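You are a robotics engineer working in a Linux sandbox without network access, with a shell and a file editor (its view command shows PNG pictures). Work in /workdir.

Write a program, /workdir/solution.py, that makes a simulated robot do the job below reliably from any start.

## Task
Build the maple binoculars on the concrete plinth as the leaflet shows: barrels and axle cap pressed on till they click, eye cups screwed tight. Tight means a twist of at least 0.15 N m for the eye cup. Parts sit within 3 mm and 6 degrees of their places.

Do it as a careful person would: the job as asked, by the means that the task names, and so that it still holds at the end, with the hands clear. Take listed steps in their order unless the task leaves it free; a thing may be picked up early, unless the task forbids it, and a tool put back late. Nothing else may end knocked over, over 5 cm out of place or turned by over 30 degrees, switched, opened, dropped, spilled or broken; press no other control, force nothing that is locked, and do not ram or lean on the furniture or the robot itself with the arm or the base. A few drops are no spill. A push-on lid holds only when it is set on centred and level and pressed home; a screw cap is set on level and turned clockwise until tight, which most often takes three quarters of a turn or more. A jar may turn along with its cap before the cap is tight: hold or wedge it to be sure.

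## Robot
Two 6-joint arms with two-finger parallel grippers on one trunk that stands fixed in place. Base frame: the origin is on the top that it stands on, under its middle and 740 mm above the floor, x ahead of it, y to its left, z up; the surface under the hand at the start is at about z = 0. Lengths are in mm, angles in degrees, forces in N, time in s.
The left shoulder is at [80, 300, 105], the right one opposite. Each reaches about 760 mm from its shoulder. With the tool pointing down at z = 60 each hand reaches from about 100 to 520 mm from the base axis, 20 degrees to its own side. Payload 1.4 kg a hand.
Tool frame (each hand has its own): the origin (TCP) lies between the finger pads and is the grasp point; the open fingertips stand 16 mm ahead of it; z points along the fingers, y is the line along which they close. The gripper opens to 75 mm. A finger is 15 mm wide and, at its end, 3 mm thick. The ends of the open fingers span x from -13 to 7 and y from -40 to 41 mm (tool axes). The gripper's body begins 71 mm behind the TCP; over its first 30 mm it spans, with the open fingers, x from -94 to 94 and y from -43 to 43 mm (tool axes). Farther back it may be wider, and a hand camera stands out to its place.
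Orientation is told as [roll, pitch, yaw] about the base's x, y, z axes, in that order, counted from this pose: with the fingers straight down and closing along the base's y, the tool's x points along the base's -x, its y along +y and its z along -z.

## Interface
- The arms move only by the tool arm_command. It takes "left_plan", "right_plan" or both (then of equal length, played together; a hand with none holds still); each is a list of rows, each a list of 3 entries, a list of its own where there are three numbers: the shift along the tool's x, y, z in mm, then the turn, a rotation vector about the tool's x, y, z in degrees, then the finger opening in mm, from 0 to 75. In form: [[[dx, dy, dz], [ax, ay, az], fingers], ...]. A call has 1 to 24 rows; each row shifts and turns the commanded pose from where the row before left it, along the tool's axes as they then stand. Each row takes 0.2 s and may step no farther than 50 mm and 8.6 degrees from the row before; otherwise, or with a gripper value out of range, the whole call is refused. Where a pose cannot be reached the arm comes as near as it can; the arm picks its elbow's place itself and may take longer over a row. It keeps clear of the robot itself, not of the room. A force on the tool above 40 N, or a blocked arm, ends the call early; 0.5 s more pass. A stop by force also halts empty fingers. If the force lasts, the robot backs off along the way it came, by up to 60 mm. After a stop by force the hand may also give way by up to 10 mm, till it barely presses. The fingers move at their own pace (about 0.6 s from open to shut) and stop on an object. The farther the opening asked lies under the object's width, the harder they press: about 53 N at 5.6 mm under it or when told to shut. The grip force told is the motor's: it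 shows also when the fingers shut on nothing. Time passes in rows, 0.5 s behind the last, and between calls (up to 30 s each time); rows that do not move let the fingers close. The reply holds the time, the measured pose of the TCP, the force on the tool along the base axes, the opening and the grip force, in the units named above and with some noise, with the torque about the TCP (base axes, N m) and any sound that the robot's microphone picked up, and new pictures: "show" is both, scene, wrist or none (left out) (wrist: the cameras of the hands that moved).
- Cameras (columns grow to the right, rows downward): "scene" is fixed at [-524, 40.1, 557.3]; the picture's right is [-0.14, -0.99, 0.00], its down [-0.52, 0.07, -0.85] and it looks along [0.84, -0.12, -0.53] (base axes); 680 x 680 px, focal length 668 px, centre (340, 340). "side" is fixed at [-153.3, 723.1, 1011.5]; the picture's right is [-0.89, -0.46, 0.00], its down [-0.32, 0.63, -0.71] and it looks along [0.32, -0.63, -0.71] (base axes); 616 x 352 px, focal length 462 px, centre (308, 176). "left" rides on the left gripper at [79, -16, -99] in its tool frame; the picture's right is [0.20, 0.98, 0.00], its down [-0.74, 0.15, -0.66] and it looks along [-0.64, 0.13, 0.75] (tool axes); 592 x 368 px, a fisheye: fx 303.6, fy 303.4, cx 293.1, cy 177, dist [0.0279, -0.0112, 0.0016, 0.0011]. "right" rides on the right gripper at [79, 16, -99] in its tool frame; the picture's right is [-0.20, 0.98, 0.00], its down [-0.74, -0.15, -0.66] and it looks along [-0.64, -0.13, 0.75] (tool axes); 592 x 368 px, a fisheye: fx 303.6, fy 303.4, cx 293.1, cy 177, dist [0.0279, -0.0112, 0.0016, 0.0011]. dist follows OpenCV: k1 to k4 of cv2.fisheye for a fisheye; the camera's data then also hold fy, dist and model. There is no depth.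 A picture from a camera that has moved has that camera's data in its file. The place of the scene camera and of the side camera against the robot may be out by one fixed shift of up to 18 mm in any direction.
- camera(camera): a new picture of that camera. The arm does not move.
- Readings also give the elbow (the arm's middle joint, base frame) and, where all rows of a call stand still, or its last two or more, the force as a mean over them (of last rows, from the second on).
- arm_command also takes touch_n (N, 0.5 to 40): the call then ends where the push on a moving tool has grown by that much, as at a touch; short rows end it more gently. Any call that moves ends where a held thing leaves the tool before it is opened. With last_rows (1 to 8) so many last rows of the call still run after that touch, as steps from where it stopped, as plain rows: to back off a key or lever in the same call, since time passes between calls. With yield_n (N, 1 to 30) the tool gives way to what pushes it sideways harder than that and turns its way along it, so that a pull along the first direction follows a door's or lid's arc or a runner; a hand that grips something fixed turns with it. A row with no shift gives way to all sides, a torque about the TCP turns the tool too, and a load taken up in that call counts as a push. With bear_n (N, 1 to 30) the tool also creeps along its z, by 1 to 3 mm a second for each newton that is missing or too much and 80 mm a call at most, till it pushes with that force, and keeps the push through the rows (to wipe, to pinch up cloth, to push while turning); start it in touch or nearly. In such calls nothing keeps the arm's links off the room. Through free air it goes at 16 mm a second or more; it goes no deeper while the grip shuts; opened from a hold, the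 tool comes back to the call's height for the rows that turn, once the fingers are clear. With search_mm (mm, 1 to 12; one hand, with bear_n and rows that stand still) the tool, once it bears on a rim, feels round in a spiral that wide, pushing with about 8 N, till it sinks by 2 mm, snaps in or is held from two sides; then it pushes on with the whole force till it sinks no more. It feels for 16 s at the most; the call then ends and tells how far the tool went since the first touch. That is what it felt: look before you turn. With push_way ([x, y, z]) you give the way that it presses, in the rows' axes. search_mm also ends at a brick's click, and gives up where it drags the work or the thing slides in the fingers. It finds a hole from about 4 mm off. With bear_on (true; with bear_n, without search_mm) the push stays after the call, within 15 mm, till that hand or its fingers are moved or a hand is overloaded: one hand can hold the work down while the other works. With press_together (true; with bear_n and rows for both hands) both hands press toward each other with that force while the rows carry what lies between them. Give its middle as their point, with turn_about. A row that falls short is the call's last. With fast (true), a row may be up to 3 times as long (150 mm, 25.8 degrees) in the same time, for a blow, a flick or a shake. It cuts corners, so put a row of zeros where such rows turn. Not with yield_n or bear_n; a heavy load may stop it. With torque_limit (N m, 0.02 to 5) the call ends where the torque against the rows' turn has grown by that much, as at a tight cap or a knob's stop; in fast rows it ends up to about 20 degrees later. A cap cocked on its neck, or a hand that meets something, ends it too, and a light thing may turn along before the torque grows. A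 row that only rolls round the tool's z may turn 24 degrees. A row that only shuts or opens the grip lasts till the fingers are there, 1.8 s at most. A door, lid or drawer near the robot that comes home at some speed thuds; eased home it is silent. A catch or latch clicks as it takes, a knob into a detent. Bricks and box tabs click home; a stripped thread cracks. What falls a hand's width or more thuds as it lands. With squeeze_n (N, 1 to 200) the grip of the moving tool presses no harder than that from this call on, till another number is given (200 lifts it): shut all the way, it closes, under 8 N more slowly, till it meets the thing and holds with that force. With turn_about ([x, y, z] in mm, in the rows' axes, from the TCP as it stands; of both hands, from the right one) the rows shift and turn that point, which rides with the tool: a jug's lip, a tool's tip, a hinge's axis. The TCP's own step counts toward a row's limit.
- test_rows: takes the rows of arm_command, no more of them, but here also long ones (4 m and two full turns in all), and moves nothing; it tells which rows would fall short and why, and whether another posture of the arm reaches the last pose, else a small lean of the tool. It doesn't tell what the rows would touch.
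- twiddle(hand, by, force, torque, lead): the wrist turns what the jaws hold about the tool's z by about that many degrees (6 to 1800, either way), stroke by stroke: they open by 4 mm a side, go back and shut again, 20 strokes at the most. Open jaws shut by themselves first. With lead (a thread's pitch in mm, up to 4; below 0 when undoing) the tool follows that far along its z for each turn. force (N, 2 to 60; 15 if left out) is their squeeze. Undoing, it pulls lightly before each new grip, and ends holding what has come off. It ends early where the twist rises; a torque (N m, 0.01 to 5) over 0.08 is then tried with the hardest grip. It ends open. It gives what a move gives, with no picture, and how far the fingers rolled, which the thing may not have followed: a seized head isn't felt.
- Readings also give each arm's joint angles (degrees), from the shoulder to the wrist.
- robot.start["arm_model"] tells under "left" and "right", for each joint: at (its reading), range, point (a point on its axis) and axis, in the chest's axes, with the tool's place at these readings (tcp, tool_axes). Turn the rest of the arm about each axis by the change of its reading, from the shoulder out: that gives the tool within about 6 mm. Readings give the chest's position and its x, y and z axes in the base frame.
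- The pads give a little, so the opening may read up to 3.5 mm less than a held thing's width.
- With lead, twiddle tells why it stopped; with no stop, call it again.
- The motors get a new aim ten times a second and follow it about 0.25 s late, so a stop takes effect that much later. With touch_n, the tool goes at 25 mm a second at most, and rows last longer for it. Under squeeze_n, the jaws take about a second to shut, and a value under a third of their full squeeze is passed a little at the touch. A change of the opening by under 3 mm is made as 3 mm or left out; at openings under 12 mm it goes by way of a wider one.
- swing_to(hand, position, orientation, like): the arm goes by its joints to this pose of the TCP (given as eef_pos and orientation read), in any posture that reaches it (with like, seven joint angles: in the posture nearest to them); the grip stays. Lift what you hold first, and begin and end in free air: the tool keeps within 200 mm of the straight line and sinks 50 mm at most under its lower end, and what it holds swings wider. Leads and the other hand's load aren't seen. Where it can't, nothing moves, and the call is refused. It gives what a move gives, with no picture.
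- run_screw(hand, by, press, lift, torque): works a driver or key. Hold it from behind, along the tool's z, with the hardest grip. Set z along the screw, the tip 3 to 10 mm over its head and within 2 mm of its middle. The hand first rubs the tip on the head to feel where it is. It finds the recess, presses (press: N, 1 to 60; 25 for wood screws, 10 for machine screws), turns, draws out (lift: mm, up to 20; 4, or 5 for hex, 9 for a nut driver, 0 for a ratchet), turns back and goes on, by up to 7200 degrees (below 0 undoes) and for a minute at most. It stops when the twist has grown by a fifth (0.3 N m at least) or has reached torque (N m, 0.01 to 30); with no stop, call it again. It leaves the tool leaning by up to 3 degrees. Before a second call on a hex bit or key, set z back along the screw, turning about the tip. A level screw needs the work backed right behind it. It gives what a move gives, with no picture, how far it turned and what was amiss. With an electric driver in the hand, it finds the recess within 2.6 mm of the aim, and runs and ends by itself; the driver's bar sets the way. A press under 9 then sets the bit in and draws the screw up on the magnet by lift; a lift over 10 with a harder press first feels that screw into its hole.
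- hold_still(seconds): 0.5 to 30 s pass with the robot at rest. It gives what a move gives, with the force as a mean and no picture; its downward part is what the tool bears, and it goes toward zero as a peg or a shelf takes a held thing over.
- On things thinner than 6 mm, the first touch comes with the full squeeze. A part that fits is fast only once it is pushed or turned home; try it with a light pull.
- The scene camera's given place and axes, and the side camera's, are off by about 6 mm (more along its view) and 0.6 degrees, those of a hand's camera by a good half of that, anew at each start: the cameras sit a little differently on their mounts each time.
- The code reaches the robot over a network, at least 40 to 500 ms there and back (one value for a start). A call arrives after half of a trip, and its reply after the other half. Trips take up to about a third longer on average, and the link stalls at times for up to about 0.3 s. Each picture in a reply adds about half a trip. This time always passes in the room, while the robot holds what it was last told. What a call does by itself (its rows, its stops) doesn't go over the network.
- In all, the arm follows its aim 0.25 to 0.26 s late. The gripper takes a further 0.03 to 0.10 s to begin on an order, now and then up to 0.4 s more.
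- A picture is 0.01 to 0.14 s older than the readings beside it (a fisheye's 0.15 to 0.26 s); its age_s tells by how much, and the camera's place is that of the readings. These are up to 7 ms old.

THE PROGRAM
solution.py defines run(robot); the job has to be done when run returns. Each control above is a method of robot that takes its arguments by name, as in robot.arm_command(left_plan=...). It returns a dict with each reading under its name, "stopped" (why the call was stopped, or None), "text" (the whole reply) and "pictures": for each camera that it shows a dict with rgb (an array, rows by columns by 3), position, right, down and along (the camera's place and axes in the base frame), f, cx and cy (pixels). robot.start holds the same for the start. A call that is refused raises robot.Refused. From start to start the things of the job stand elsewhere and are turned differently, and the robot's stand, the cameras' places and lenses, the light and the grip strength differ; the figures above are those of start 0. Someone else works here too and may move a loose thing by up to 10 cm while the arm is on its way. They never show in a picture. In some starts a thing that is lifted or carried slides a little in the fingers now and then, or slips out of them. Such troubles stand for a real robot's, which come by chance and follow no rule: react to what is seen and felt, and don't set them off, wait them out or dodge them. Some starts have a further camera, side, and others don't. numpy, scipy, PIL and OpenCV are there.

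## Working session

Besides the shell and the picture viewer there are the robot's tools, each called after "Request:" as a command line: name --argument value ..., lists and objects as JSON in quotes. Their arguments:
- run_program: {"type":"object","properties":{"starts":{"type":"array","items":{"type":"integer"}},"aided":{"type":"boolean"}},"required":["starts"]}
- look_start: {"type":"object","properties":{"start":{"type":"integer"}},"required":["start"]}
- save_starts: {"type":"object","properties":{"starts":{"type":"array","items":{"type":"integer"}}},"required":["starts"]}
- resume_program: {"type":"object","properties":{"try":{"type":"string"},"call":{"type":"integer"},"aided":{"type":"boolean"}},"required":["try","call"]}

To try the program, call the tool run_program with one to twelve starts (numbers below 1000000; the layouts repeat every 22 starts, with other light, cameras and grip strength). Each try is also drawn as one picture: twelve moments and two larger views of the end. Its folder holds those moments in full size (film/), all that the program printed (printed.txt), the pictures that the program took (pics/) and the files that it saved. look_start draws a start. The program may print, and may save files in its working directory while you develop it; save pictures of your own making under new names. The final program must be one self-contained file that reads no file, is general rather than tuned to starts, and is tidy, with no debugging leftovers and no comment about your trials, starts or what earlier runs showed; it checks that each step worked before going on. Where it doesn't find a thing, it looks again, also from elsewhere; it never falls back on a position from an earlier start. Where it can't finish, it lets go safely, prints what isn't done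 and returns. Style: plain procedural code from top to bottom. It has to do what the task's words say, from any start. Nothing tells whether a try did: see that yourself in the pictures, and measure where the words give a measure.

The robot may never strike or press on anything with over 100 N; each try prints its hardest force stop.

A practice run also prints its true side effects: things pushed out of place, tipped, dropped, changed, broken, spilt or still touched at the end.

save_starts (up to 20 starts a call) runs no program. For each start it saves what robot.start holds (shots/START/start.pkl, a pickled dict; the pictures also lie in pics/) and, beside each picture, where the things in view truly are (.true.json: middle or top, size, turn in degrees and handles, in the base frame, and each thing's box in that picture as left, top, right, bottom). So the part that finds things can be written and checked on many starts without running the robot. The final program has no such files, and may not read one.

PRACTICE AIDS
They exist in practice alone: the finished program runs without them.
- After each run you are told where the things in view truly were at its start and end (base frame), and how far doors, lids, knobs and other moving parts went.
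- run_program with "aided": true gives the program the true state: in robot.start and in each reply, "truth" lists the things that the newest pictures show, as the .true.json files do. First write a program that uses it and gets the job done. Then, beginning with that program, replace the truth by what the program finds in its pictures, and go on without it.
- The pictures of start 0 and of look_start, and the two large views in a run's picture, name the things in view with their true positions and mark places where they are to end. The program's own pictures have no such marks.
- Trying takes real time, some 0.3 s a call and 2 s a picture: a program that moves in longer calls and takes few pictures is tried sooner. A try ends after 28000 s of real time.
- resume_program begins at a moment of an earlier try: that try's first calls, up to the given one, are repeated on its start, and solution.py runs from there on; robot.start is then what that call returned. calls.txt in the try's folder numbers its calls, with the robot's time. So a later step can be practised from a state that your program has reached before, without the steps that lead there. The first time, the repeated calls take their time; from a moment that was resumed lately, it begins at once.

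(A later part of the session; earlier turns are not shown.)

```bash
cd /workdir; wc -l src/*; cat src/1_base.py src/2_arm.py
```

```text
   241 src/1_base.py
   153 src/2_arm.py
   430 src/3_see.py
   134 src/4_find.py
   319 src/5_move.py
   239 src/6_survey.py
   274 src/7_hand.py
   409 src/8_build.py
   144 src/9_run.py
  2343 total
"""Builds the maple binoculars on the concrete plinth, as the leaflet shows.

The hand cameras find the parts by colour and outline. Every picture is matched
against edge models of the parts, and one Kalman filter keeps both the parts'
poses and the errors of the arms' readings. Each part is then gripped, measured
in the hand, lined up over its place, put on, and checked.

Lengths are in mm, angles in degrees, forces in N. A pose is a 4 x 4 matrix.
"""
import itertools
from types import SimpleNamespace as Record

import cv2
import numpy as np
from numpy.linalg import inv, norm
from scipy.linalg import block_diag
from scipy.spatial import ConvexHull

DEG = np.pi / 180
UP = np.array([0.0, 0.0, 1.0])
job = Record()  # all that is known about the robot and the table; filled by begin()


class Trouble(Exception):
    """A step has not worked."""


# ---------------------------------------------------------------- poses

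def rotation(vector):
    return cv2.Rodrigues(np.array(vector, float) * DEG)[0]


def rotvec(matrix):
    return cv2.Rodrigues(np.ascontiguousarray(matrix[:3, :3]))[0].ravel() / DEG


def shift(x=0.0, y=0.0, z=0.0):
    pose = np.eye(4)
    pose[:3, 3] = x, y, z
    return pose


def turn(axis, angle):
    """The pose, or array of poses, turned about axis 0, 1 or 2."""
    angle = np.asarray(angle, float) * DEG
    i, j = (axis + 1) % 3, (axis + 2) % 3
    pose = np.zeros(angle.shape + (4, 4))
    pose[..., axis, axis] = pose[..., 3, 3] = 1
    pose[..., i, i] = pose[..., j, j] = np.cos(angle)
    pose[..., j, i] = np.sin(angle)
    pose[..., i, j] = -np.sin(angle)
    return pose


def apply(pose, points):
    return points @ np.swapaxes(pose[..., :3, :3], -1, -2) + (
        pose[:3, 3] if pose.ndim == 2 else pose[..., None, :3, 3])


def nudge(pose, step):
    """The pose shifted by step[:3] and turned about its own origin by step[3:]."""
    moved = pose.copy()
    moved[:3, 3] += step[:3]
    moved[:3, :3] = rotation(step[3:]) @ pose[:3, :3]
    return moved


def gap(start, end):
    """The step that nudges start into end."""
    return np.r_[end[:3, 3] - start[:3, 3], rotvec(end[:3, :3] @ start[:3, :3].T)]


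def lever(offset):
    """Maps a step of a body to the step of its point at this offset."""
    matrix = np.eye(6)
    matrix[:3, 3:] = np.cross(np.eye(3), offset).T * DEG
    return matrix


def unit(vectors):
    return vectors / (norm(vectors, axis=-1, keepdims=True) + 1e-12)


def wrap(angle, period=360):
    return (angle + period / 2) % period - period / 2


def heading(vector):
    return np.arctan2(vector[1], vector[0]) / DEG


def slant(pose):
    """The angle between the pose's z and the vertical."""
    return np.arccos(np.clip(pose[2, 2], -1, 1)) / DEG


def grid(*axes):
    return np.stack(np.meshgrid(*axes, indexing="ij"), -1).reshape(-1, len(axes)).astype(float)


# ---------------------------------------------------------------- the shapes of the parts

AROUND = turn(2, np.arange(1, 360, 2))[:, :2, 0]
CHAMFER = 0.4


def solid(z0, z1, r0, r1=None, x=(0, 0), y=0, narrow=0.0, holes=(), chamfers=(CHAMFER, CHAMFER)):
    """A layer of a part: all within a radius of a flat core, less round holes (x, radius).

    The radius goes from r0 at the bottom to r1 at the top, and loses narrow per mm of x.
    The outer edges at the bottom and at the top lose the chamfers.
    """
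    return Record(z0=z0, z1=z1, r0=r0, r1=r0 if r1 is None else r1, x0=x[0], x1=x[1], y=y,
                  narrow=narrow, holes=holes, chamfers=chamfers)


def side_distance(layer, points):
    x, y, z = points[..., 0], np.abs(points[..., 1]), points[..., 2]
    core = np.minimum(np.maximum(x - 1.08 * layer.narrow * y, layer.x0), layer.x1)
    radius = layer.r0 - layer.narrow * (core - layer.x0)
    if layer.r1 != layer.r0:
        radius = radius + np.interp(z, [layer.z0, layer.z1], [0, layer.r1 - layer.r0])
    return np.hypot(x - core, np.maximum(y - layer.y, 0)) - radius


def distance_to(layers, points):
    """The signed distance of points from a shape whose holes are filled."""
    nearest = np.full(points.shape[:-1], np.inf)
    for layer in layers:
        side = side_distance(layer, points)
        level = np.maximum(layer.z0 - points[..., 2], points[..., 2] - layer.z1)
        both = np.hypot(np.maximum(side, 0), np.maximum(level, 0))
        nearest = np.minimum(nearest, both + np.minimum(np.maximum(side, level), 0))
    return nearest


def filled(layers, points):
    result = np.zeros(len(points), bool)
    for layer in layers:
        inside = (side_distance(layer, points) < 0) & (points[:, 2] > layer.z0) & (points[:, 2] < layer.z1)
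        for x, radius in layer.holes:
            inside &= np.hypot(points[:, 0] - x, points[:, 1]) > radius
        result |= inside
    return result


def outline(layer, radius):
    """The points of a layer's outline that face the directions AROUND."""
    x = np.where(AROUND[:, 0] > layer.narrow, layer.x1, layer.x0)
    core = np.c_[x, np.sign(AROUND[:, 1]) * layer.y]
    return core + AROUND * (radius - layer.narrow * (x - layer.x0))[:, None]


def spread(loop, z, spacing):
    """Evenly spaced points on a closed line at height z, with their tangents."""
    loop = np.vstack([loop, loop[:1]])
    length = np.r_[0, np.cumsum(norm(np.diff(loop, axis=0), axis=1))]
    count = int(np.clip(length[-1] / spacing, 12, 110))
    at = (np.arange(count) + 0.5) * length[-1] / count
    before, after = (np.c_[np.interp(at + d, length, loop[:, 0]), np.interp(at + d, length, loop[:, 1]),
                           np.full(count, z)] for d in (-0.3, 0.3))
    return (before + after) / 2, unit(after - before) * length[-1] / count


def rims(layers):
    """Points on a shape's edges, tangents as long as their spacing, and for outer corners the faces' normals and chamfer."""
    found = []
    for layer in layers:
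        for z, radius, outer in zip((layer.z0, layer.z1), (layer.r0, layer.r1), layer.chamfers):
            for loop, chamfer in [(outline(layer, radius), outer)] + [(AROUND * r + [x, 0], CHAMFER) for x, r in layer.holes]:
                on, along = spread(loop, z, 2.5)
                faces = np.stack([np.cross(unit(along), UP), np.tile(UP, (len(on), 1))], 1)
                signs = grid((-1, 1), (-1, 1))
                inside = np.array([filled(layers, on - (sign * [0.5, 0.1]) @ faces) for sign in signs]).T
                faces *= (inside @ signs * (inside.sum(1, keepdims=True) == 1))[..., None]
                edge = inside.sum(1) % 2 == 1
                found.append((on[edge], along[edge], faces[edge], np.full((edge.sum(), 1), chamfer)))
    return [np.concatenate(column) for column in zip(*found)]


def packing(layers):
    """Balls that cover a shape's surface, as rows of x, y, z and radius."""
    rows = []
    for layer in layers:
        radius = max(layer.r0, layer.r1)
        spans = ((layer.x0 - radius, layer.x1 + radius), (-layer.y - radius, layer.y + radius), (layer.z0, layer.z1))
        rows.append(grid(*[np.linspace(a + 3, b - 3, int((b - a) / 9) + 2) if b - a > 9 else [(a + b) / 2]
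                           for a, b in spans]))
    centres = np.vstack(rows)
    centres = centres[np.abs(distance_to(layers, centres) + 4) < 5]
    return np.c_[centres, np.full(len(centres), 5)]


def shape(colour, layers, period=0, lying=None):
    """A kind of part. It looks alike every period degrees about its z (0: round).

    lying is its slant and the height of its origin when it rests on its side.
    """
    hulls = [np.vstack([np.c_[outline(layer, r)[::6], np.full(30, z)]
                        for z, r in ((layer.z0, layer.r0), (layer.z1, layer.r1))]) for layer in layers]
    skin = np.vstack(hulls)
    middle = (skin.min(0) + skin.max(0)) / 2
    return Record(colour=colour, layers=layers, period=period, lying=lying, height=layers[-1].z1,
                  rims=rims(layers), hulls=hulls, body=[hull for hull, layer in zip(hulls, layers) if layer.r0 + layer.y > 5],
                  balls=packing(layers), skin=skin, middle=middle, size=norm(skin - middle, axis=1).max())


def ring(colour, radius, height):
    return shape(colour, [solid(0, height, radius, holes=[(0, 4.4)], chamfers=(0.4, 0.7))], lying=(90, radius))


BARREL_X, PIN_X = 52, 32  # from the middle of the plinth to a barrel and to an eyepiece pin
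SHAPES = {
    "plinth": shape("concrete", [
        solid(0, 22, 4.2, x=(-90.8, 90.8), y=40.8, chamfers=(0.1, 0)),
        solid(22, 32, 4.2, x=(-90.8, 90.8), y=40.8, holes=[(-BARREL_X, 28.5), (BARREL_X, 28.5)])], period=180),
    "lens hood": shape("walnut", [
        solid(0, 25.7, 27.9, holes=[(0, 18)]), solid(25.7, 32.9, 23.4, holes=[(0, 21.2)], chamfers=(0, 0.2))], lying=(90, 28)),
    "lens": shape("blue", [solid(0, 15, 20.5, chamfers=(1, 1.3))], lying=(90, 20.5)),
    "barrel": shape("maple", [
        solid(0, 15.2, 27.9, 28, holes=[(0, 24.6)], chamfers=(0.2, 0)), solid(15.2, 19.4, 28, 28.1),
        solid(19.4, 52, 28.1, 21.8, chamfers=(0, 0.7)), solid(52, 75, 8, chamfers=(0, 1.3))], lying=(100.6, 31.1)),
    "bridge": shape("walnut", [
        solid(0, 10, 20.7, x=(-BARREL_X, BARREL_X), holes=[(-BARREL_X, 8.6), (BARREL_X, 8.6)], chamfers=(0.4, 0.6)),
        solid(10, 19, 3.9, x=(-30, -30), chamfers=(0, 1.2)), solid(10, 19, 3.9, x=(30, 30), chamfers=(0, 1.2)),
        solid(10, 74, 3.75, chamfers=(0, 1.2))], period=180),
    "prism housing": shape("maple", [
        solid(0, 31.8, 23.8, x=(0, 20), narrow=0.37, chamfers=(0.1, 0.5)),
        solid(31.8, 78, 3.75, x=(20, 20), chamfers=(0, 1.5))], period=360),
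    "yoke": shape("walnut", [
        solid(0, 11, 14.8, x=(-PIN_X, PIN_X), holes=[(-PIN_X, 4.6), (0, 4.6), (PIN_X, 4.6)], chamfers=(0.4, 0.6))], period=180),
    "focus ring": ring("walnut", 13.1, 13),
    "dioptre ring": ring("red", 13.1, 12),
    "axle cap": shape("brass", [solid(0, 10.3, 7.8), solid(10.3, 14.3, 7.8, 4.8)], lying=(90, 8)),
    "long eyepiece": ring("maple", 11.95, 25.9),
    "short eyepiece": ring("maple", 11.95, 13.8),
    "eye cup": shape("black", [
        solid(0, 10, 13.2, holes=[(0, 4.35)]), solid(10, 17.8, 12.8, 15.6, holes=[(0, 9)])], lying=(82, 13)),
}
PAIRED = ("lens hood", "lens", "barrel", "prism housing", "eye cup")


# ---------------------------------------------------------------- the arms

JOINT_AXES = (2, 1, 1, 1, 0, 2)
LINKS = [shift(), shift(20, 0, 105.1), shift(0, 0, 264), shift(-60, 0, 245.05), shift(0, 0, 74), shift()]
TOOL = shift(44, 0, 166.3)
DOWN = turn(1, 180)
LOWEST = np.array([-148, -88, 26, -88, -88, -118])  # a straighter elbow than this cannot be steered
HIGHEST = np.array([148, 118, 175, 88, 88, 118])

STIFFNESS = np.array([1.4, 1.4, 1.4, 0.175, 0.175, 0.175])  # N m for each degree that a joint trails its command
GIVE = np.array([0.35, 0.05, 0.04, 0.07, 0.11, 0.1])  # and how far the link then trails its reading

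# What lies between an arm's readings and its true pose: where its base stands, the joints' zeros,
# their sag under load, a rest that is new in each picture, and how the camera sits on its mount.
ERRORS = 30
BASE, ZERO, FLEX, JITTER, MOUNT = (slice(i, i + 6) for i in range(0, ERRORS, 6))
ERROR_MEAN = np.r_[np.zeros(12), 0, 0.05, 0, 0.57, 1.0, 0, np.zeros(12)]
ERROR_SPREAD = np.array([6, 6, 6, 0.5, 0.5, 0.01,
                         1, 1, 1.5, 2.5, 2.5, 2.5,
                         0.01, 0.06, 0.1, 0.3, 0.5, 0.01,
                         0.06, 0.04, 0.05, 0.1, 0.1, 0.1,
                         2, 2, 2, 0.35, 0.35, 0.35])


def chain(base, joints):
    """The poses of the six links and of the tool, for one posture or an array of them."""
    poses = []
    for j, (link, axis) in enumerate(zip(LINKS, JOINT_AXES)):
        base = base @ link @ turn(axis, joints[..., j])
        poses.append(base)
    return np.stack(poses + [base @ TOOL], -3)


def solve(base, tool):
    """The joint angles for a tool pose, or for an array of them; NaN where the arm is too short."""
    wrist = inv(base) @ tool @ inv(TOOL)
    x, y, z = (wrist[..., i, 3] for i in range(3))
    swivel = np.arctan2(y, x) / DEG
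    hand = turn(2, -swivel) @ wrist
    pitch = np.arctan2(hand[..., 0, 2], hand[..., 2, 2]) % (2 * np.pi)
    out = np.hypot(x, y) - 20 - 74 * np.sin(pitch)
    up = z - 105.1 - 74 * np.cos(pitch)
    upper, fore = 264, np.hypot(60, 245.05)
    cosine = (out ** 2 + up ** 2 - upper ** 2 - fore ** 2) / (2 * upper * fore)
    bend = np.arccos(np.where(np.abs(cosine) <= 1, cosine, np.nan))
    shoulder = np.arctan2(out, up) - np.arctan2(fore * np.sin(bend), upper + fore * cosine)
    elbow = bend + np.arctan2(60, 245.05)
    return np.stack([swivel * DEG, shoulder, elbow, pitch - shoulder - elbow,
                     np.arcsin(-np.clip(hand[..., 1, 2], -1, 1)),
                     np.arctan2(hand[..., 1, 0], hand[..., 1, 1])], -1) / DEG


def joint_axes(poses):
    return np.stack([poses[..., j, :3, axis] for j, axis in enumerate(JOINT_AXES)], -2)


def jacobian(poses, point):
    """How a point on the hand shifts and turns for a degree of each joint."""
    axes = joint_axes(poses)
    return np.vstack([np.cross(axes, point - poses[:6, :3, 3]).T * DEG, axes.T])


def loads(joints):
    """The torque of the arm's weight on each joint, in N m."""
    poses = chain(np.eye(4), joints)
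    at = poses[..., :6, :3, 3]
    hand = (poses[..., 5, :, :] @ [8, 0, 70, 1])[..., None, :3]
    centres = np.concatenate([(at[..., :4, :] + at[..., 1:5, :]) / 2, at[..., 4:5, :], hand], -2)
    weights = 9.81 * np.array([0, 1.2, 1.0, 0.4, 0.4, 0.6])[:, None]
    carried = np.triu(np.ones((6, 6)))
    moments = carried @ (centres * weights) - at * (carried @ weights)
    return (np.cross(moments, -UP) * joint_axes(poses)).sum(-1) / 1000


def true_base(arm):
    return nudge(arm.base, arm.error[BASE])


def joint_error(arm, read):
    return arm.error[ZERO] + arm.error[FLEX] * loads(read) + arm.error[JITTER]


def posture(arm):
    """The joint angles as they truly stand."""
    return arm.read + joint_error(arm, arm.read)


def tool_pose(arm, joints=None):
    return chain(true_base(arm), posture(arm) if joints is None else joints)[..., 6, :, :]


def mount(arm):
    return nudge(arm.mount, arm.error[MOUNT])


def slack(arm, joints):
    """How far the postures are from the nearest joint limit."""
    read = joints - arm.error[ZERO]
    return np.nan_to_num(np.minimum(read - LOWEST, HIGHEST - read).min(-1), nan=-99)


def pointing(yaw, tilt):
    """The tool with level closing line, its fingers leaning by tilt towards the heading yaw."""
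    return turn(2, yaw) @ turn(1, -np.asarray(tilt)) @ DOWN


# ---------------------------------------------------------------- the shape of the hand

# Cuts through a finger: z, x of its back, and its inner and outer face counted from the half opening.
FINGER = np.array([(16, -5.5, 0, 2.7), (-10.8, -29, 1.2, 7.6), (-33, -48, 2.1, 16.7), (-58, -80, 3, 27)])
FINGER_FRONT = 7


def convex(corners):
    return Record(corners=corners, faces=np.unique(ConvexHull(corners).equations.round(4), axis=0))


def finger_piece(cuts, side):
    return convex(np.vstack([grid([back, FINGER_FRONT], [side * inner, side * outer], [z])
                             for z, back, inner, outer in cuts]))


FINGER_PIECES = [(side, finger_piece(cuts, side)) for side in (-1, 1) for cuts in (FINGER[:2], FINGER[1:])]
HAND_PIECES = FINGER_PIECES + [(0, convex(grid([-10, 14], [-66, 66], [-100, -58])))]


def balls_along(start, end, radius, side=0, spacing=None):
    """Rows of x, y, z, radius, and the side of the finger that they move with."""
    count = int(np.ceil(norm(np.subtract(end, start)) / (spacing or radius))) + 1
    return np.c_[np.linspace(start, end, count), np.tile([radius, side], (count, 1))]


def finger_balls(side):
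    rows = []
    for z in (14.6, 11, 6, 0, -7, -15, -25, -36, -48, -58):
        back, inner, outer = (np.interp(-z, -FINGER[:, 0], FINGER[:, i]) for i in (1, 2, 3))
        radius, y = (outer - inner) / 2, side * (outer + inner) / 2
        rows.append(balls_along((back + radius, y, z), (FINGER_FRONT - radius, y, z), radius, side, 2 * radius + 1.5))
    return np.vstack(rows)


def hand_balls(camera):
    body = [balls_along((x, -42, -80), (x, 42, -80), 24, spacing=28) for x in (-72, -40, -8)]
    return np.vstack([finger_balls(-1), finger_balls(1)] + body + [
        balls_along((-44, 0, -120), (-44, 0, -166), 42), balls_along(camera, camera, 22),
        balls_along((0, camera[1], -130), (60, camera[1], -112), 14, spacing=20)])


LINK_BALLS = {1: balls_along((0, 0, 70), (0, 0, 230), 40),
              2: np.vstack([balls_along((0, 0, 0), (-55, 0, 25), 60), balls_along((-60, 0, 65), (-60, 0, 245), 40)]),
              3: np.vstack([balls_along((0, 0, 37), (0, 0, 74), 40), balls_along((-35, 0, 74), (-60, 0, 74), 38)])}
```

```bash
cd /workdir; cat src/3_see.py
```

```text
# ---------------------------------------------------------------- pictures

# Log red/green and log blue/green, counted from those of the table top.
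COLOURS = {"table": (0, 0), "grey": (0.16, 0.12), "concrete": (0.2, -0.04), "maple": (0.31, -0.13),
           "walnut": (0.52, -0.21), "red": (1.1, 0.02), "blue": (-0.45, 0.6), "brass": (0.42, -0.8),
           "floor": (-0.05, 0.22)}
COLOUR_INDEX = {name: i for i, name in enumerate(list(COLOURS) + ["black"])}


def picture_pose(picture):
    left, _, right = np.linalg.svd(np.array([picture["right"], picture["down"], picture["along"]]).T)
    pose = shift(*picture["position"])
    pose[:3, :3] = left @ right
    return pose


def table_tone(tones, camera):
    """The table top as this camera shows it: the greenest large area, unless a greener one has been seen before."""
    greenness = np.array([-1, -0.75, 0])
    lit, smooth = tones[..., 2] > 3.8, cv2.medianBlur(tones, 5) @ greenness
    table = lit & (smooth >= np.percentile(smooth[lit], 92))
    for _ in range(3):
        own = np.median(tones[table], 0)
        off = norm(tones[..., :2] - own[:2], axis=-1)
        table = lit & (off < off[lit].min() + 0.08)
    before = job.table_colour.setdefault(camera, own)
    if table.mean() > 0.1 and (own - before) @ greenness > -0.06:
        job.table_colour[camera] = own
    return job.table_colour[camera]


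def colour_map(rgb, camera):
    """Names each pixel's colour. The table top is the reference, which takes out the camera's cast."""
    light = np.log(cv2.GaussianBlur(rgb.astype(np.float32), (0, 0), 1.0) + 6)
    tones = np.dstack([light[..., 0] - light[..., 1], light[..., 2] - light[..., 1], light[..., 1]])
    red, blue, green = np.moveaxis(tones - table_tone(tones, camera), -1, 0)
    names = np.argmin([(red - a) ** 2 + (blue - b) ** 2 for a, b in COLOURS.values()], 0).astype(np.uint8)
    names[(names <= COLOUR_INDEX["concrete"]) & (names > 0) & (green < -0.35)] = COLOUR_INDEX["black"]
    names[(names == 0) & (green < -1.1)] = COLOUR_INDEX["black"]
    return names


def new_view(picture, camera):
    rgb = np.asarray(picture["rgb"])
    view = Record(focal=np.array([picture["f"], picture.get("fy", picture["f"])]),
                  centre=np.array([picture["cx"], picture["cy"]]), dist=picture.get("dist"),
                  limit=np.array(rgb.shape[1::-1]) - 1, pose=picture_pose(picture), arm=job.arms.get(camera),
                  tone=cv2.GaussianBlur(rgb.astype(np.float32) + 6, (0, 0), 0.5),
                  colours=colour_map(rgb, camera), light=job.table_colour[camera][2],
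                  hand=np.zeros(rgb.shape[:2], np.uint8), seen={})
    if view.arm:
        view.read = solve(view.arm.base, view.pose @ inv(view.arm.mount)) - GIVE * view.arm.strain
        view.width = view.arm.width
        for side, piece in HAND_PIECES:
            corners = apply(inv(mount(view.arm)) @ shift(y=side * view.width / 2), piece.corners)
            between = np.linspace(corners[:, None], corners[None], 7).reshape(-1, 3)
            paint(view.hand, project(view, between[between[:, 2] > 1]))
        view.hand = cv2.dilate(view.hand, np.ones((7, 7)))
    return view


def fisheye_gain(view, angle):
    return 1 + np.polyval(list(view.dist)[::-1] + [0], angle ** 2)


def project(view, points):
    """The pixels of points that are given in the camera's axes."""
    if view.dist is None:
        scale = 1 / np.maximum(points[..., 2], 1)
    else:
        off = np.hypot(points[..., 0], points[..., 1]) + 1e-9
        angle = np.arctan2(off, points[..., 2])
        scale = angle * fisheye_gain(view, np.minimum(angle, 1.5)) / off
    return points[..., :2] * scale[..., None] * view.focal + view.centre


def on_level(view, pixels, z):
    """Where the pixels' rays meet the height z; far away for rays that do not go down."""
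    flat = (np.asarray(pixels, float) - view.centre) / view.focal
    off = norm(flat, axis=-1, keepdims=True)
    angle = np.arctan(off)
    if view.dist is not None:
        for _ in range(5):
            angle = off / fisheye_gain(view, angle)
    ray = np.concatenate([unit(flat) * np.sin(angle), np.cos(angle)], -1) @ view.pose[:3, :3].T
    return view.pose[:3, 3] + ray * np.abs(view.pose[2, 3] - z) / np.maximum(-ray[..., 2:], 0.01)


def within(view, pixels, border=0):
    return ((pixels >= border) & (pixels <= view.limit - border)).all(-1)


def sample(image, pixels):
    x, y = (np.clip(pixels[..., i] + 0.5, 0, image.shape[1 - i] - 1).astype(int) for i in (0, 1))
    return image[y, x]


def paint(mask, pixels):
    cv2.fillConvexPoly(mask, cv2.convexHull(np.round(pixels * 8).astype(np.int32)), 1, shift=3)


def silhouette(view, hulls, pose):
    """The mask of a shape at this pose in the camera's axes."""
    mask = np.zeros_like(view.hand)
    for hull in hulls:
        paint(mask, project(view, apply(pose, hull)))
    return mask


# ---------------------------------------------------------------- what a picture should show

def place_camera(view):
    """Updates the view's pose, and how that pose depends on the arm's errors."""
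    arm = view.arm
    poses = chain(true_base(arm), view.read + joint_error(arm, view.read))
    view.pose = poses[6] @ mount(arm)
    joints = jacobian(poses, view.pose[:3, 3])
    view.by_error = np.hstack([lever(view.pose[:3, 3] - true_base(arm)[:3, 3]), joints, joints * loads(view.read),
                               joints, block_diag(poses[6, :3, :3], poses[6, :3, :3])])


def world_pose(part):
    """A held part's pose is kept in the axes of that hand's camera."""
    return tool_pose(part.holder) @ mount(part.holder) @ part.pose if part.holder else part.pose


def seen_pose(view, part):
    return part.pose if part.holder and part.holder is view.arm else inv(view.pose) @ world_pose(part)


def seen_by_state(view, part):
    """How the part's pose in the camera's axes depends on the filter's state."""
    matrix = np.zeros((6, len(job.doubt)))
    if part.holder:
        matrix[:, part.slot] = np.eye(6)
    else:
        axes = block_diag(view.pose[:3, :3].T, view.pose[:3, :3].T)
        matrix[:, part.slot] = axes
        matrix[:, view.arm.slot] = -axes @ lever(part.pose[:3, 3] - view.pose[:3, 3]) @ view.by_error
    return matrix


def edges(form, eye):
    """A shape's rims and the lines where its sides turn away from the eye: points, sharp corners, and tangents.

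    The tangents' length is the points' weight. It is less where two faces meet in view, as there the light decides,
    and well rounded corners count only where they are part of the outline.
    """
    corners, along, faces, chamfers = form.rims
    to_side, to_flat = ((eye - corners) * faces[:, 0]).sum(1)[:, None], ((eye - corners) * faces[:, 1]).sum(1)[:, None]
    outer = to_side * to_flat < 0
    rim = corners - chamfers * np.where(outer & (np.abs(to_side) > np.abs(to_flat)), faces[:, 0], faces[:, 1])
    plain = (outer | (chamfers < 0.65))[:, 0]
    points, tangents = [], [(along * np.where(outer, 1, 0.4))[plain]]
    for layer in form.layers:
        foot, rise, grow = outline(layer, layer.r0), layer.z1 - layer.z0, layer.r1 - layer.r0
        facing = ((eye[:2] - foot) * AROUND).sum(1) > grow / rise * (eye[2] - layer.z0)
        count = int(rise / 2)
        for i in np.flatnonzero(facing != np.roll(facing, 1)):
            along = np.r_[AROUND[i] * grow, rise] / count
            points.append(np.r_[foot[i], layer.z0] + (np.arange(count)[:, None] + 0.5) * along)
            tangents.append(np.tile(along, (count, 1)))
    return np.vstack([rim[plain]] + points), np.vstack([corners[plain]] + points), np.vstack(tangents)


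def behind_layers(layers, points, eye, margin):
    """Which points the layers, grown by the margin, hide from the eye."""
    way = eye - points
    way[np.abs(way) < 1e-6] = 1e-6
    start = 0.5 / norm(way, axis=1)
    flat = (way[:, :2] ** 2).sum(1)
    hidden = np.zeros(len(points), bool)
    for layer in layers:
        ends = (np.array([[layer.z0 + 0.1], [layer.z1 - 0.1]]) - points[:, 2]) / way[:, 2]
        enter, leave = np.maximum(ends.min(0), start), np.minimum(ends.max(0), 1)
        closest = [((x - points[:, 0]) * way[:, 0] - points[:, 1] * way[:, 1]) / flat for x in {layer.x0, layer.x1}]
        steps = np.minimum(np.maximum([enter, leave, -points[:, 1] / way[:, 1]] + closest, enter), leave)
        on = points + steps[..., None] * way
        blocked = (enter < leave) & (side_distance(layer, on).min(0) < margin)
        for x, radius in layer.holes:
            blocked &= np.hypot(on[:2, :, 0] - x, on[:2, :, 1]).max(0) > radius - margin
        hidden |= blocked
    return hidden


def behind_hand(arm, width, points):
    """Which points, given in the camera's axes, the hand hides."""
    hidden = np.zeros(len(points), bool)
    for side, piece in HAND_PIECES:
        camera = shift(y=-side * width / 2) @ mount(arm)
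        room = 1.0 - piece.faces[:, 3] - piece.faces[:, :3] @ camera[:3, 3]
        rate = points @ camera[:3, :3].T @ piece.faces[:, :3].T + 1e-9
        enter = np.where(rate < 0, room / rate, 0).max(1)
        hidden |= enter < np.where(rate > 0, room / rate, 1).min(1).clip(max=1)
    return hidden


def in_sight(view, part, pose, points):
    """Which points of a part, at this pose in the camera's axes, the picture shows."""
    seen = apply(pose, points)
    keep = within(view, project(view, seen), 4)
    keep[keep] = ~behind_layers(part.form.layers, points[keep], inv(pose)[:3, 3], -0.15)
    keep[keep] = ~behind_hand(view.arm, view.width, seen[keep])
    middle = apply(pose, part.form.middle)
    for other in job.parts:
        if other is part or not keep.any():
            continue
        other_pose = seen_pose(view, other)
        centre = apply(other_pose, other.form.middle)
        along = np.clip(centre @ middle / (middle @ middle), 0, 1)
        if norm(centre - along * middle) < other.form.size + part.form.size:
            back = inv(other_pose)
            keep[keep] = ~behind_layers(other.form.layers, apply(back, seen[keep]), back[:3, 3], 0.5)
    return keep


def visible_edges(view, part, pose):
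    points, corners, tangents = edges(part.form, inv(pose)[:3, 3])
    keep = in_sight(view, part, pose, corners)
    return points[keep], tangents[keep]


# ---------------------------------------------------------------- matching edges

def crossing(view, pose, points, tangents):
    """For edge points: pixel, direction across the edge, length in pixels, and pixels across per step of the pose."""
    seen, along = apply(pose, points), tangents @ pose[:3, :3].T
    normal = unit(np.cross(seen, along))
    pixels, across, ahead = project(view, np.stack([seen, seen + 0.1 * normal, seen + 0.1 * along]))
    rate = 10 * norm(across - pixels, axis=1)[:, None]
    by_step = rate * np.c_[normal, np.cross(seen - pose[:3, 3], normal) * DEG]
    return pixels, unit(across - pixels), 10 * norm(ahead - pixels, axis=1), by_step


def contrast(tone, pixels, across):
    """How strongly brightness and colour change across the edge at these pixels (points x samples x 2)."""
    along = across[:, None, ::-1] * [1, -1]
    change = 0
    for aside, sign in itertools.product((-0.7, 0.7), (-0.5, 0.5)):
        at = (pixels + aside * along + sign * across[:, None]).astype(np.float32)
        light = cv2.remap(tone, at, None, cv2.INTER_LINEAR, borderMode=cv2.BORDER_REPLICATE)
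        change = change + sign * light
    grey = change.mean(-1, keepdims=True)
    return np.sqrt((grey[..., 0] ** 2 + 2 * ((change - grey) ** 2).sum(-1)) / (4 * light.mean((1, 2))[:, None]))


def nearest_edge(view, pixels, across, reach):
    """How far across each point the likeliest edge lies, and how strong it is."""
    offsets = np.arange(-reach - 0.5, reach + 0.51, 0.5)
    strength = contrast(view.tone, pixels[:, None] + across[:, None] * offsets[:, None], across)
    left, here, right = strength[:, :-2], strength[:, 1:-1], strength[:, 2:]
    peaks = here * (here >= left) * (here > right)
    best = (np.arange(len(pixels)), (peaks * np.exp(-(offsets[1:-1] / reach) ** 2)).argmax(1))
    fine = 0.25 * (left - right)[best] / np.minimum((left - 2 * here + right)[best], -1e-6)
    return offsets[1:-1][best[1]] + np.clip(fine, -0.25, 0.25), peaks[best]


def best_shift(view, pixels, across, doubt, reach):
    """The shift in the picture that lays the edge points best on edges."""
    some = slice(None, None, len(pixels) // 100 + 1)
    shifts = grid(*[np.linspace(-reach, reach, int(min(2 * reach + 1, 51)))] * 2)
    unlikely = ((shifts @ inv(doubt + np.eye(2))) * shifts).sum(1)
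    shifts, unlikely = shifts[unlikely < 14], unlikely[unlikely < 14]
    strength = contrast(view.tone, pixels[some, None] + shifts, across[some])
    return shifts[(np.minimum(strength, 0.45).mean(0) * (1 - 0.015 * unlikely)).argmax()]


def match(view, part, pose, doubt, farthest=45):
    """Fits the part's edges to the picture, from a pose in the camera's axes that has this covariance.

    Gives the step from that pose, the picture's evidence as information and pull, and the share of edges found.
    """
    points, tangents = visible_edges(view, part, pose)
    if len(points) < 12:
        return None
    pixels, across, length, by_step = crossing(view, pose, points, tangents)
    if length.sum() < 30:
        return None
    step, reaches = np.zeros(6), (2.5, 1.5, 1.5)
    loose = np.sqrt(((by_step @ doubt) * by_step).sum(1).max())
    if loose > 1.0:
        middle = apply(pose, points.mean(0))
        moves = (project(view, middle + np.eye(3)) - project(view, middle)).T @ lever(middle - pose[:3, 3])[:3]
        spread_px = moves @ doubt @ moves.T
        found = best_shift(view, pixels, across, spread_px, min(3 * loose, farthest))
        gain = doubt @ moves.T @ inv(spread_px + 0.3 * np.eye(2))
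        warp = np.sqrt(((by_step @ (doubt - gain @ moves @ doubt)) * by_step).sum(1).mean())
        step, reaches = gain @ found, [reach for reach in (10, 8, 6, 5) if reach < 2.5 * warp] + [4, 3, 2.5, 2, 1.5, 1.5]
    for reach in reaches:
        pixels, across, length, by_step = crossing(view, nudge(pose, step), points, tangents)
        offset, strength = nearest_edge(view, pixels, across, reach)
        weight = np.minimum(length / 3, 1) * np.clip((strength - 0.12) / 0.5, 0, 1) / 0.4 ** 2
        wanted, miss = offset + by_step @ step, offset
        for scale in (reach / 2, reach / 3, reach / 4):
            weighed = by_step.T * weight / (1 + (miss / scale) ** 2)
            information, pull = weighed @ by_step, weighed @ wanted
            step = np.linalg.solve(np.eye(6) + doubt @ information, doubt @ pull)
            miss = wanted - by_step @ step
    good = (np.abs(miss) < np.maximum(0.7, 0.4 * norm(by_step[:, :3], axis=1))) & (strength > 0.2)
    return Record(step=step, pose=nudge(pose, step), information=information, pull=pull,
                  share=length[good].sum() / length.sum(), length=length[good].sum())


def colour_share(view, part, pose, colour):
    """The share of the part's open surface that shows this colour."""
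    mask = cv2.erode(silhouette(view, part.form.body, pose), np.ones((3, 3))) > view.hand
    return np.mean(view.colours[mask] == COLOUR_INDEX[colour]) if mask.sum() > 15 else np.nan


# ---------------------------------------------------------------- the filter

def correct(by_state, information, pull):
    """One Kalman update of the arms' errors and the parts' poses."""
    shared = job.doubt @ by_state.T
    gain = shared @ inv(np.eye(len(pull)) + information @ by_state @ shared)
    change = gain @ pull
    job.doubt -= gain @ information @ shared.T
    job.doubt = (job.doubt + job.doubt.T) / 2
    for arm in job.arms.values():
        arm.error = arm.error + change[arm.slot]
    for part in job.parts:
        part.pose = nudge(part.pose, change[part.slot])


def set_doubt(slot, spreads):
    job.doubt[slot, :] = job.doubt[:, slot] = 0
    job.doubt[slot, slot] = np.diag(np.square(spreads))


def looseness(part, spreads):
    """The covariance of a part's pose for these spreads along and about the table's axes."""
    axes = world_pose(part)[:3, :3] @ part.pose[:3, :3].T
    spin = part.pose[:3, 2] * (part.form.period == 0)
    factor = block_diag(axes.T, (np.eye(3) - np.outer(spin, spin)) @ axes.T) * spreads
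    return factor @ factor.T


def add_doubt(part, spreads):
    job.doubt[part.slot, part.slot] += looseness(part, spreads)


def reset_doubt(part, spreads):
    set_doubt(part.slot, np.zeros(6))
    add_doubt(part, spreads)


def evidence(view, part, fit):
    """A fit's information and pull, allowing for the bias that blur gives to the edges of small things."""
    ray = apply(fit.pose, part.form.middle)
    pixel = norm(ray) / view.focal[0]
    bias = block_diag(np.eye(3) * (0.05 + 0.2 * pixel) ** 2 + np.outer(ray, ray) * (0.15 * pixel / part.form.size) ** 2,
                      np.eye(3) * (0.3 * pixel / part.form.size / DEG) ** 2)
    damping = inv(np.eye(6) + fit.information @ bias)
    return damping @ fit.information, damping @ fit.pull


def use_fit(view, part, fit):
    correct(seen_by_state(view, part), *evidence(view, part, fit))
    place_camera(view)
    view.seen[part.number] = fit


def try_part(view, part, farthest=45):
    by_state = seen_by_state(view, part)
    return match(view, part, seen_pose(view, part), by_state @ job.doubt @ by_state.T, farthest)


def in_picture(view, part):
    middle = apply(seen_pose(view, part), part.form.middle)
    return norm(middle) < 40 * part.form.size and within(view, project(view, middle), -300 * part.form.size / norm(middle))


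SLIP = [0.7, 0.7, 3, 3, 3, 1]  # how a part may slide in the fingers


def follow_held(view, part):
    """Keeps the pose that a held part had when it was gripped, unless the picture plainly shows that it has slid."""
    own = job.doubt[part.slot, part.slot]
    loose = own + looseness(part, SLIP)
    fit = match(view, part, part.pose, loose)
    if not fit or fit.share < 0.45:
        return
    information, pull = evidence(view, part, fit)
    gains = [pull @ doubt @ np.linalg.solve(np.eye(6) + information @ doubt, pull) for doubt in (own, loose)]
    view.seen[part.number] = fit
    if gains[1] - gains[0] > 12:
        add_doubt(part, SLIP)
        use_fit(view, part, fit)


def try_nearby(view, part, fit):
    """A loose part that fits badly may have been shifted or turned a little. Gives the better fit."""
    by_state = seen_by_state(view, part)
    spreads, kept = [4, 4, 0, 0, 0, 8], part.pose
    doubt = by_state @ job.doubt @ by_state.T + by_state[:, part.slot] @ looseness(part, spreads) @ by_state[:, part.slot].T
    for angle in (0, -18, 18) if part.form.period else (0,):
        pose = nudge(kept, np.r_[0, 0, 0, 0, 0, angle])
        other = match(view, part, inv(view.pose) @ pose, doubt)
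        if other and other.share > max(fit.share + 0.15, 0.65):
            part.pose, fit = pose, other
    if part.pose is not kept:
        add_doubt(part, spreads)
    return fit


def absorb(view):
    """Matches the known parts in a hand's picture, the plainest first. Forgets loose ones that are plainly gone."""
    arm = view.arm
    arm.error[JITTER] = 0
    set_doubt(slice(arm.slot.start + JITTER.start, arm.slot.start + JITTER.stop), ERROR_SPREAD[JITTER])
    place_camera(view)
    view.seen = {}
    if held_by(arm):
        follow_held(view, held_by(arm))
    missed = []
    for part in sorted(job.parts, key=lambda part: norm(seen_pose(view, part)[:3, 3]) / part.form.size):
        if not part.holder and in_picture(view, part):
            fit = try_part(view, part)
            if fit and fit.share < 0.7 and job.surveyed and not part.built:
                fit = try_nearby(view, part, fit)
            if fit and fit.share > 0.5 and not colour_share(view, part, fit.pose, "table") > 0.6:
                use_fit(view, part, fit)
            elif fit and not part.built:
                missed.append(part)
    for part in missed:
        pose = seen_pose(view, part)
        if job.surveyed and norm(pose[:3, 3]) < 20 * part.form.size and colour_share(view, part, pose, "table") > 0.6:
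            forget(part)
```

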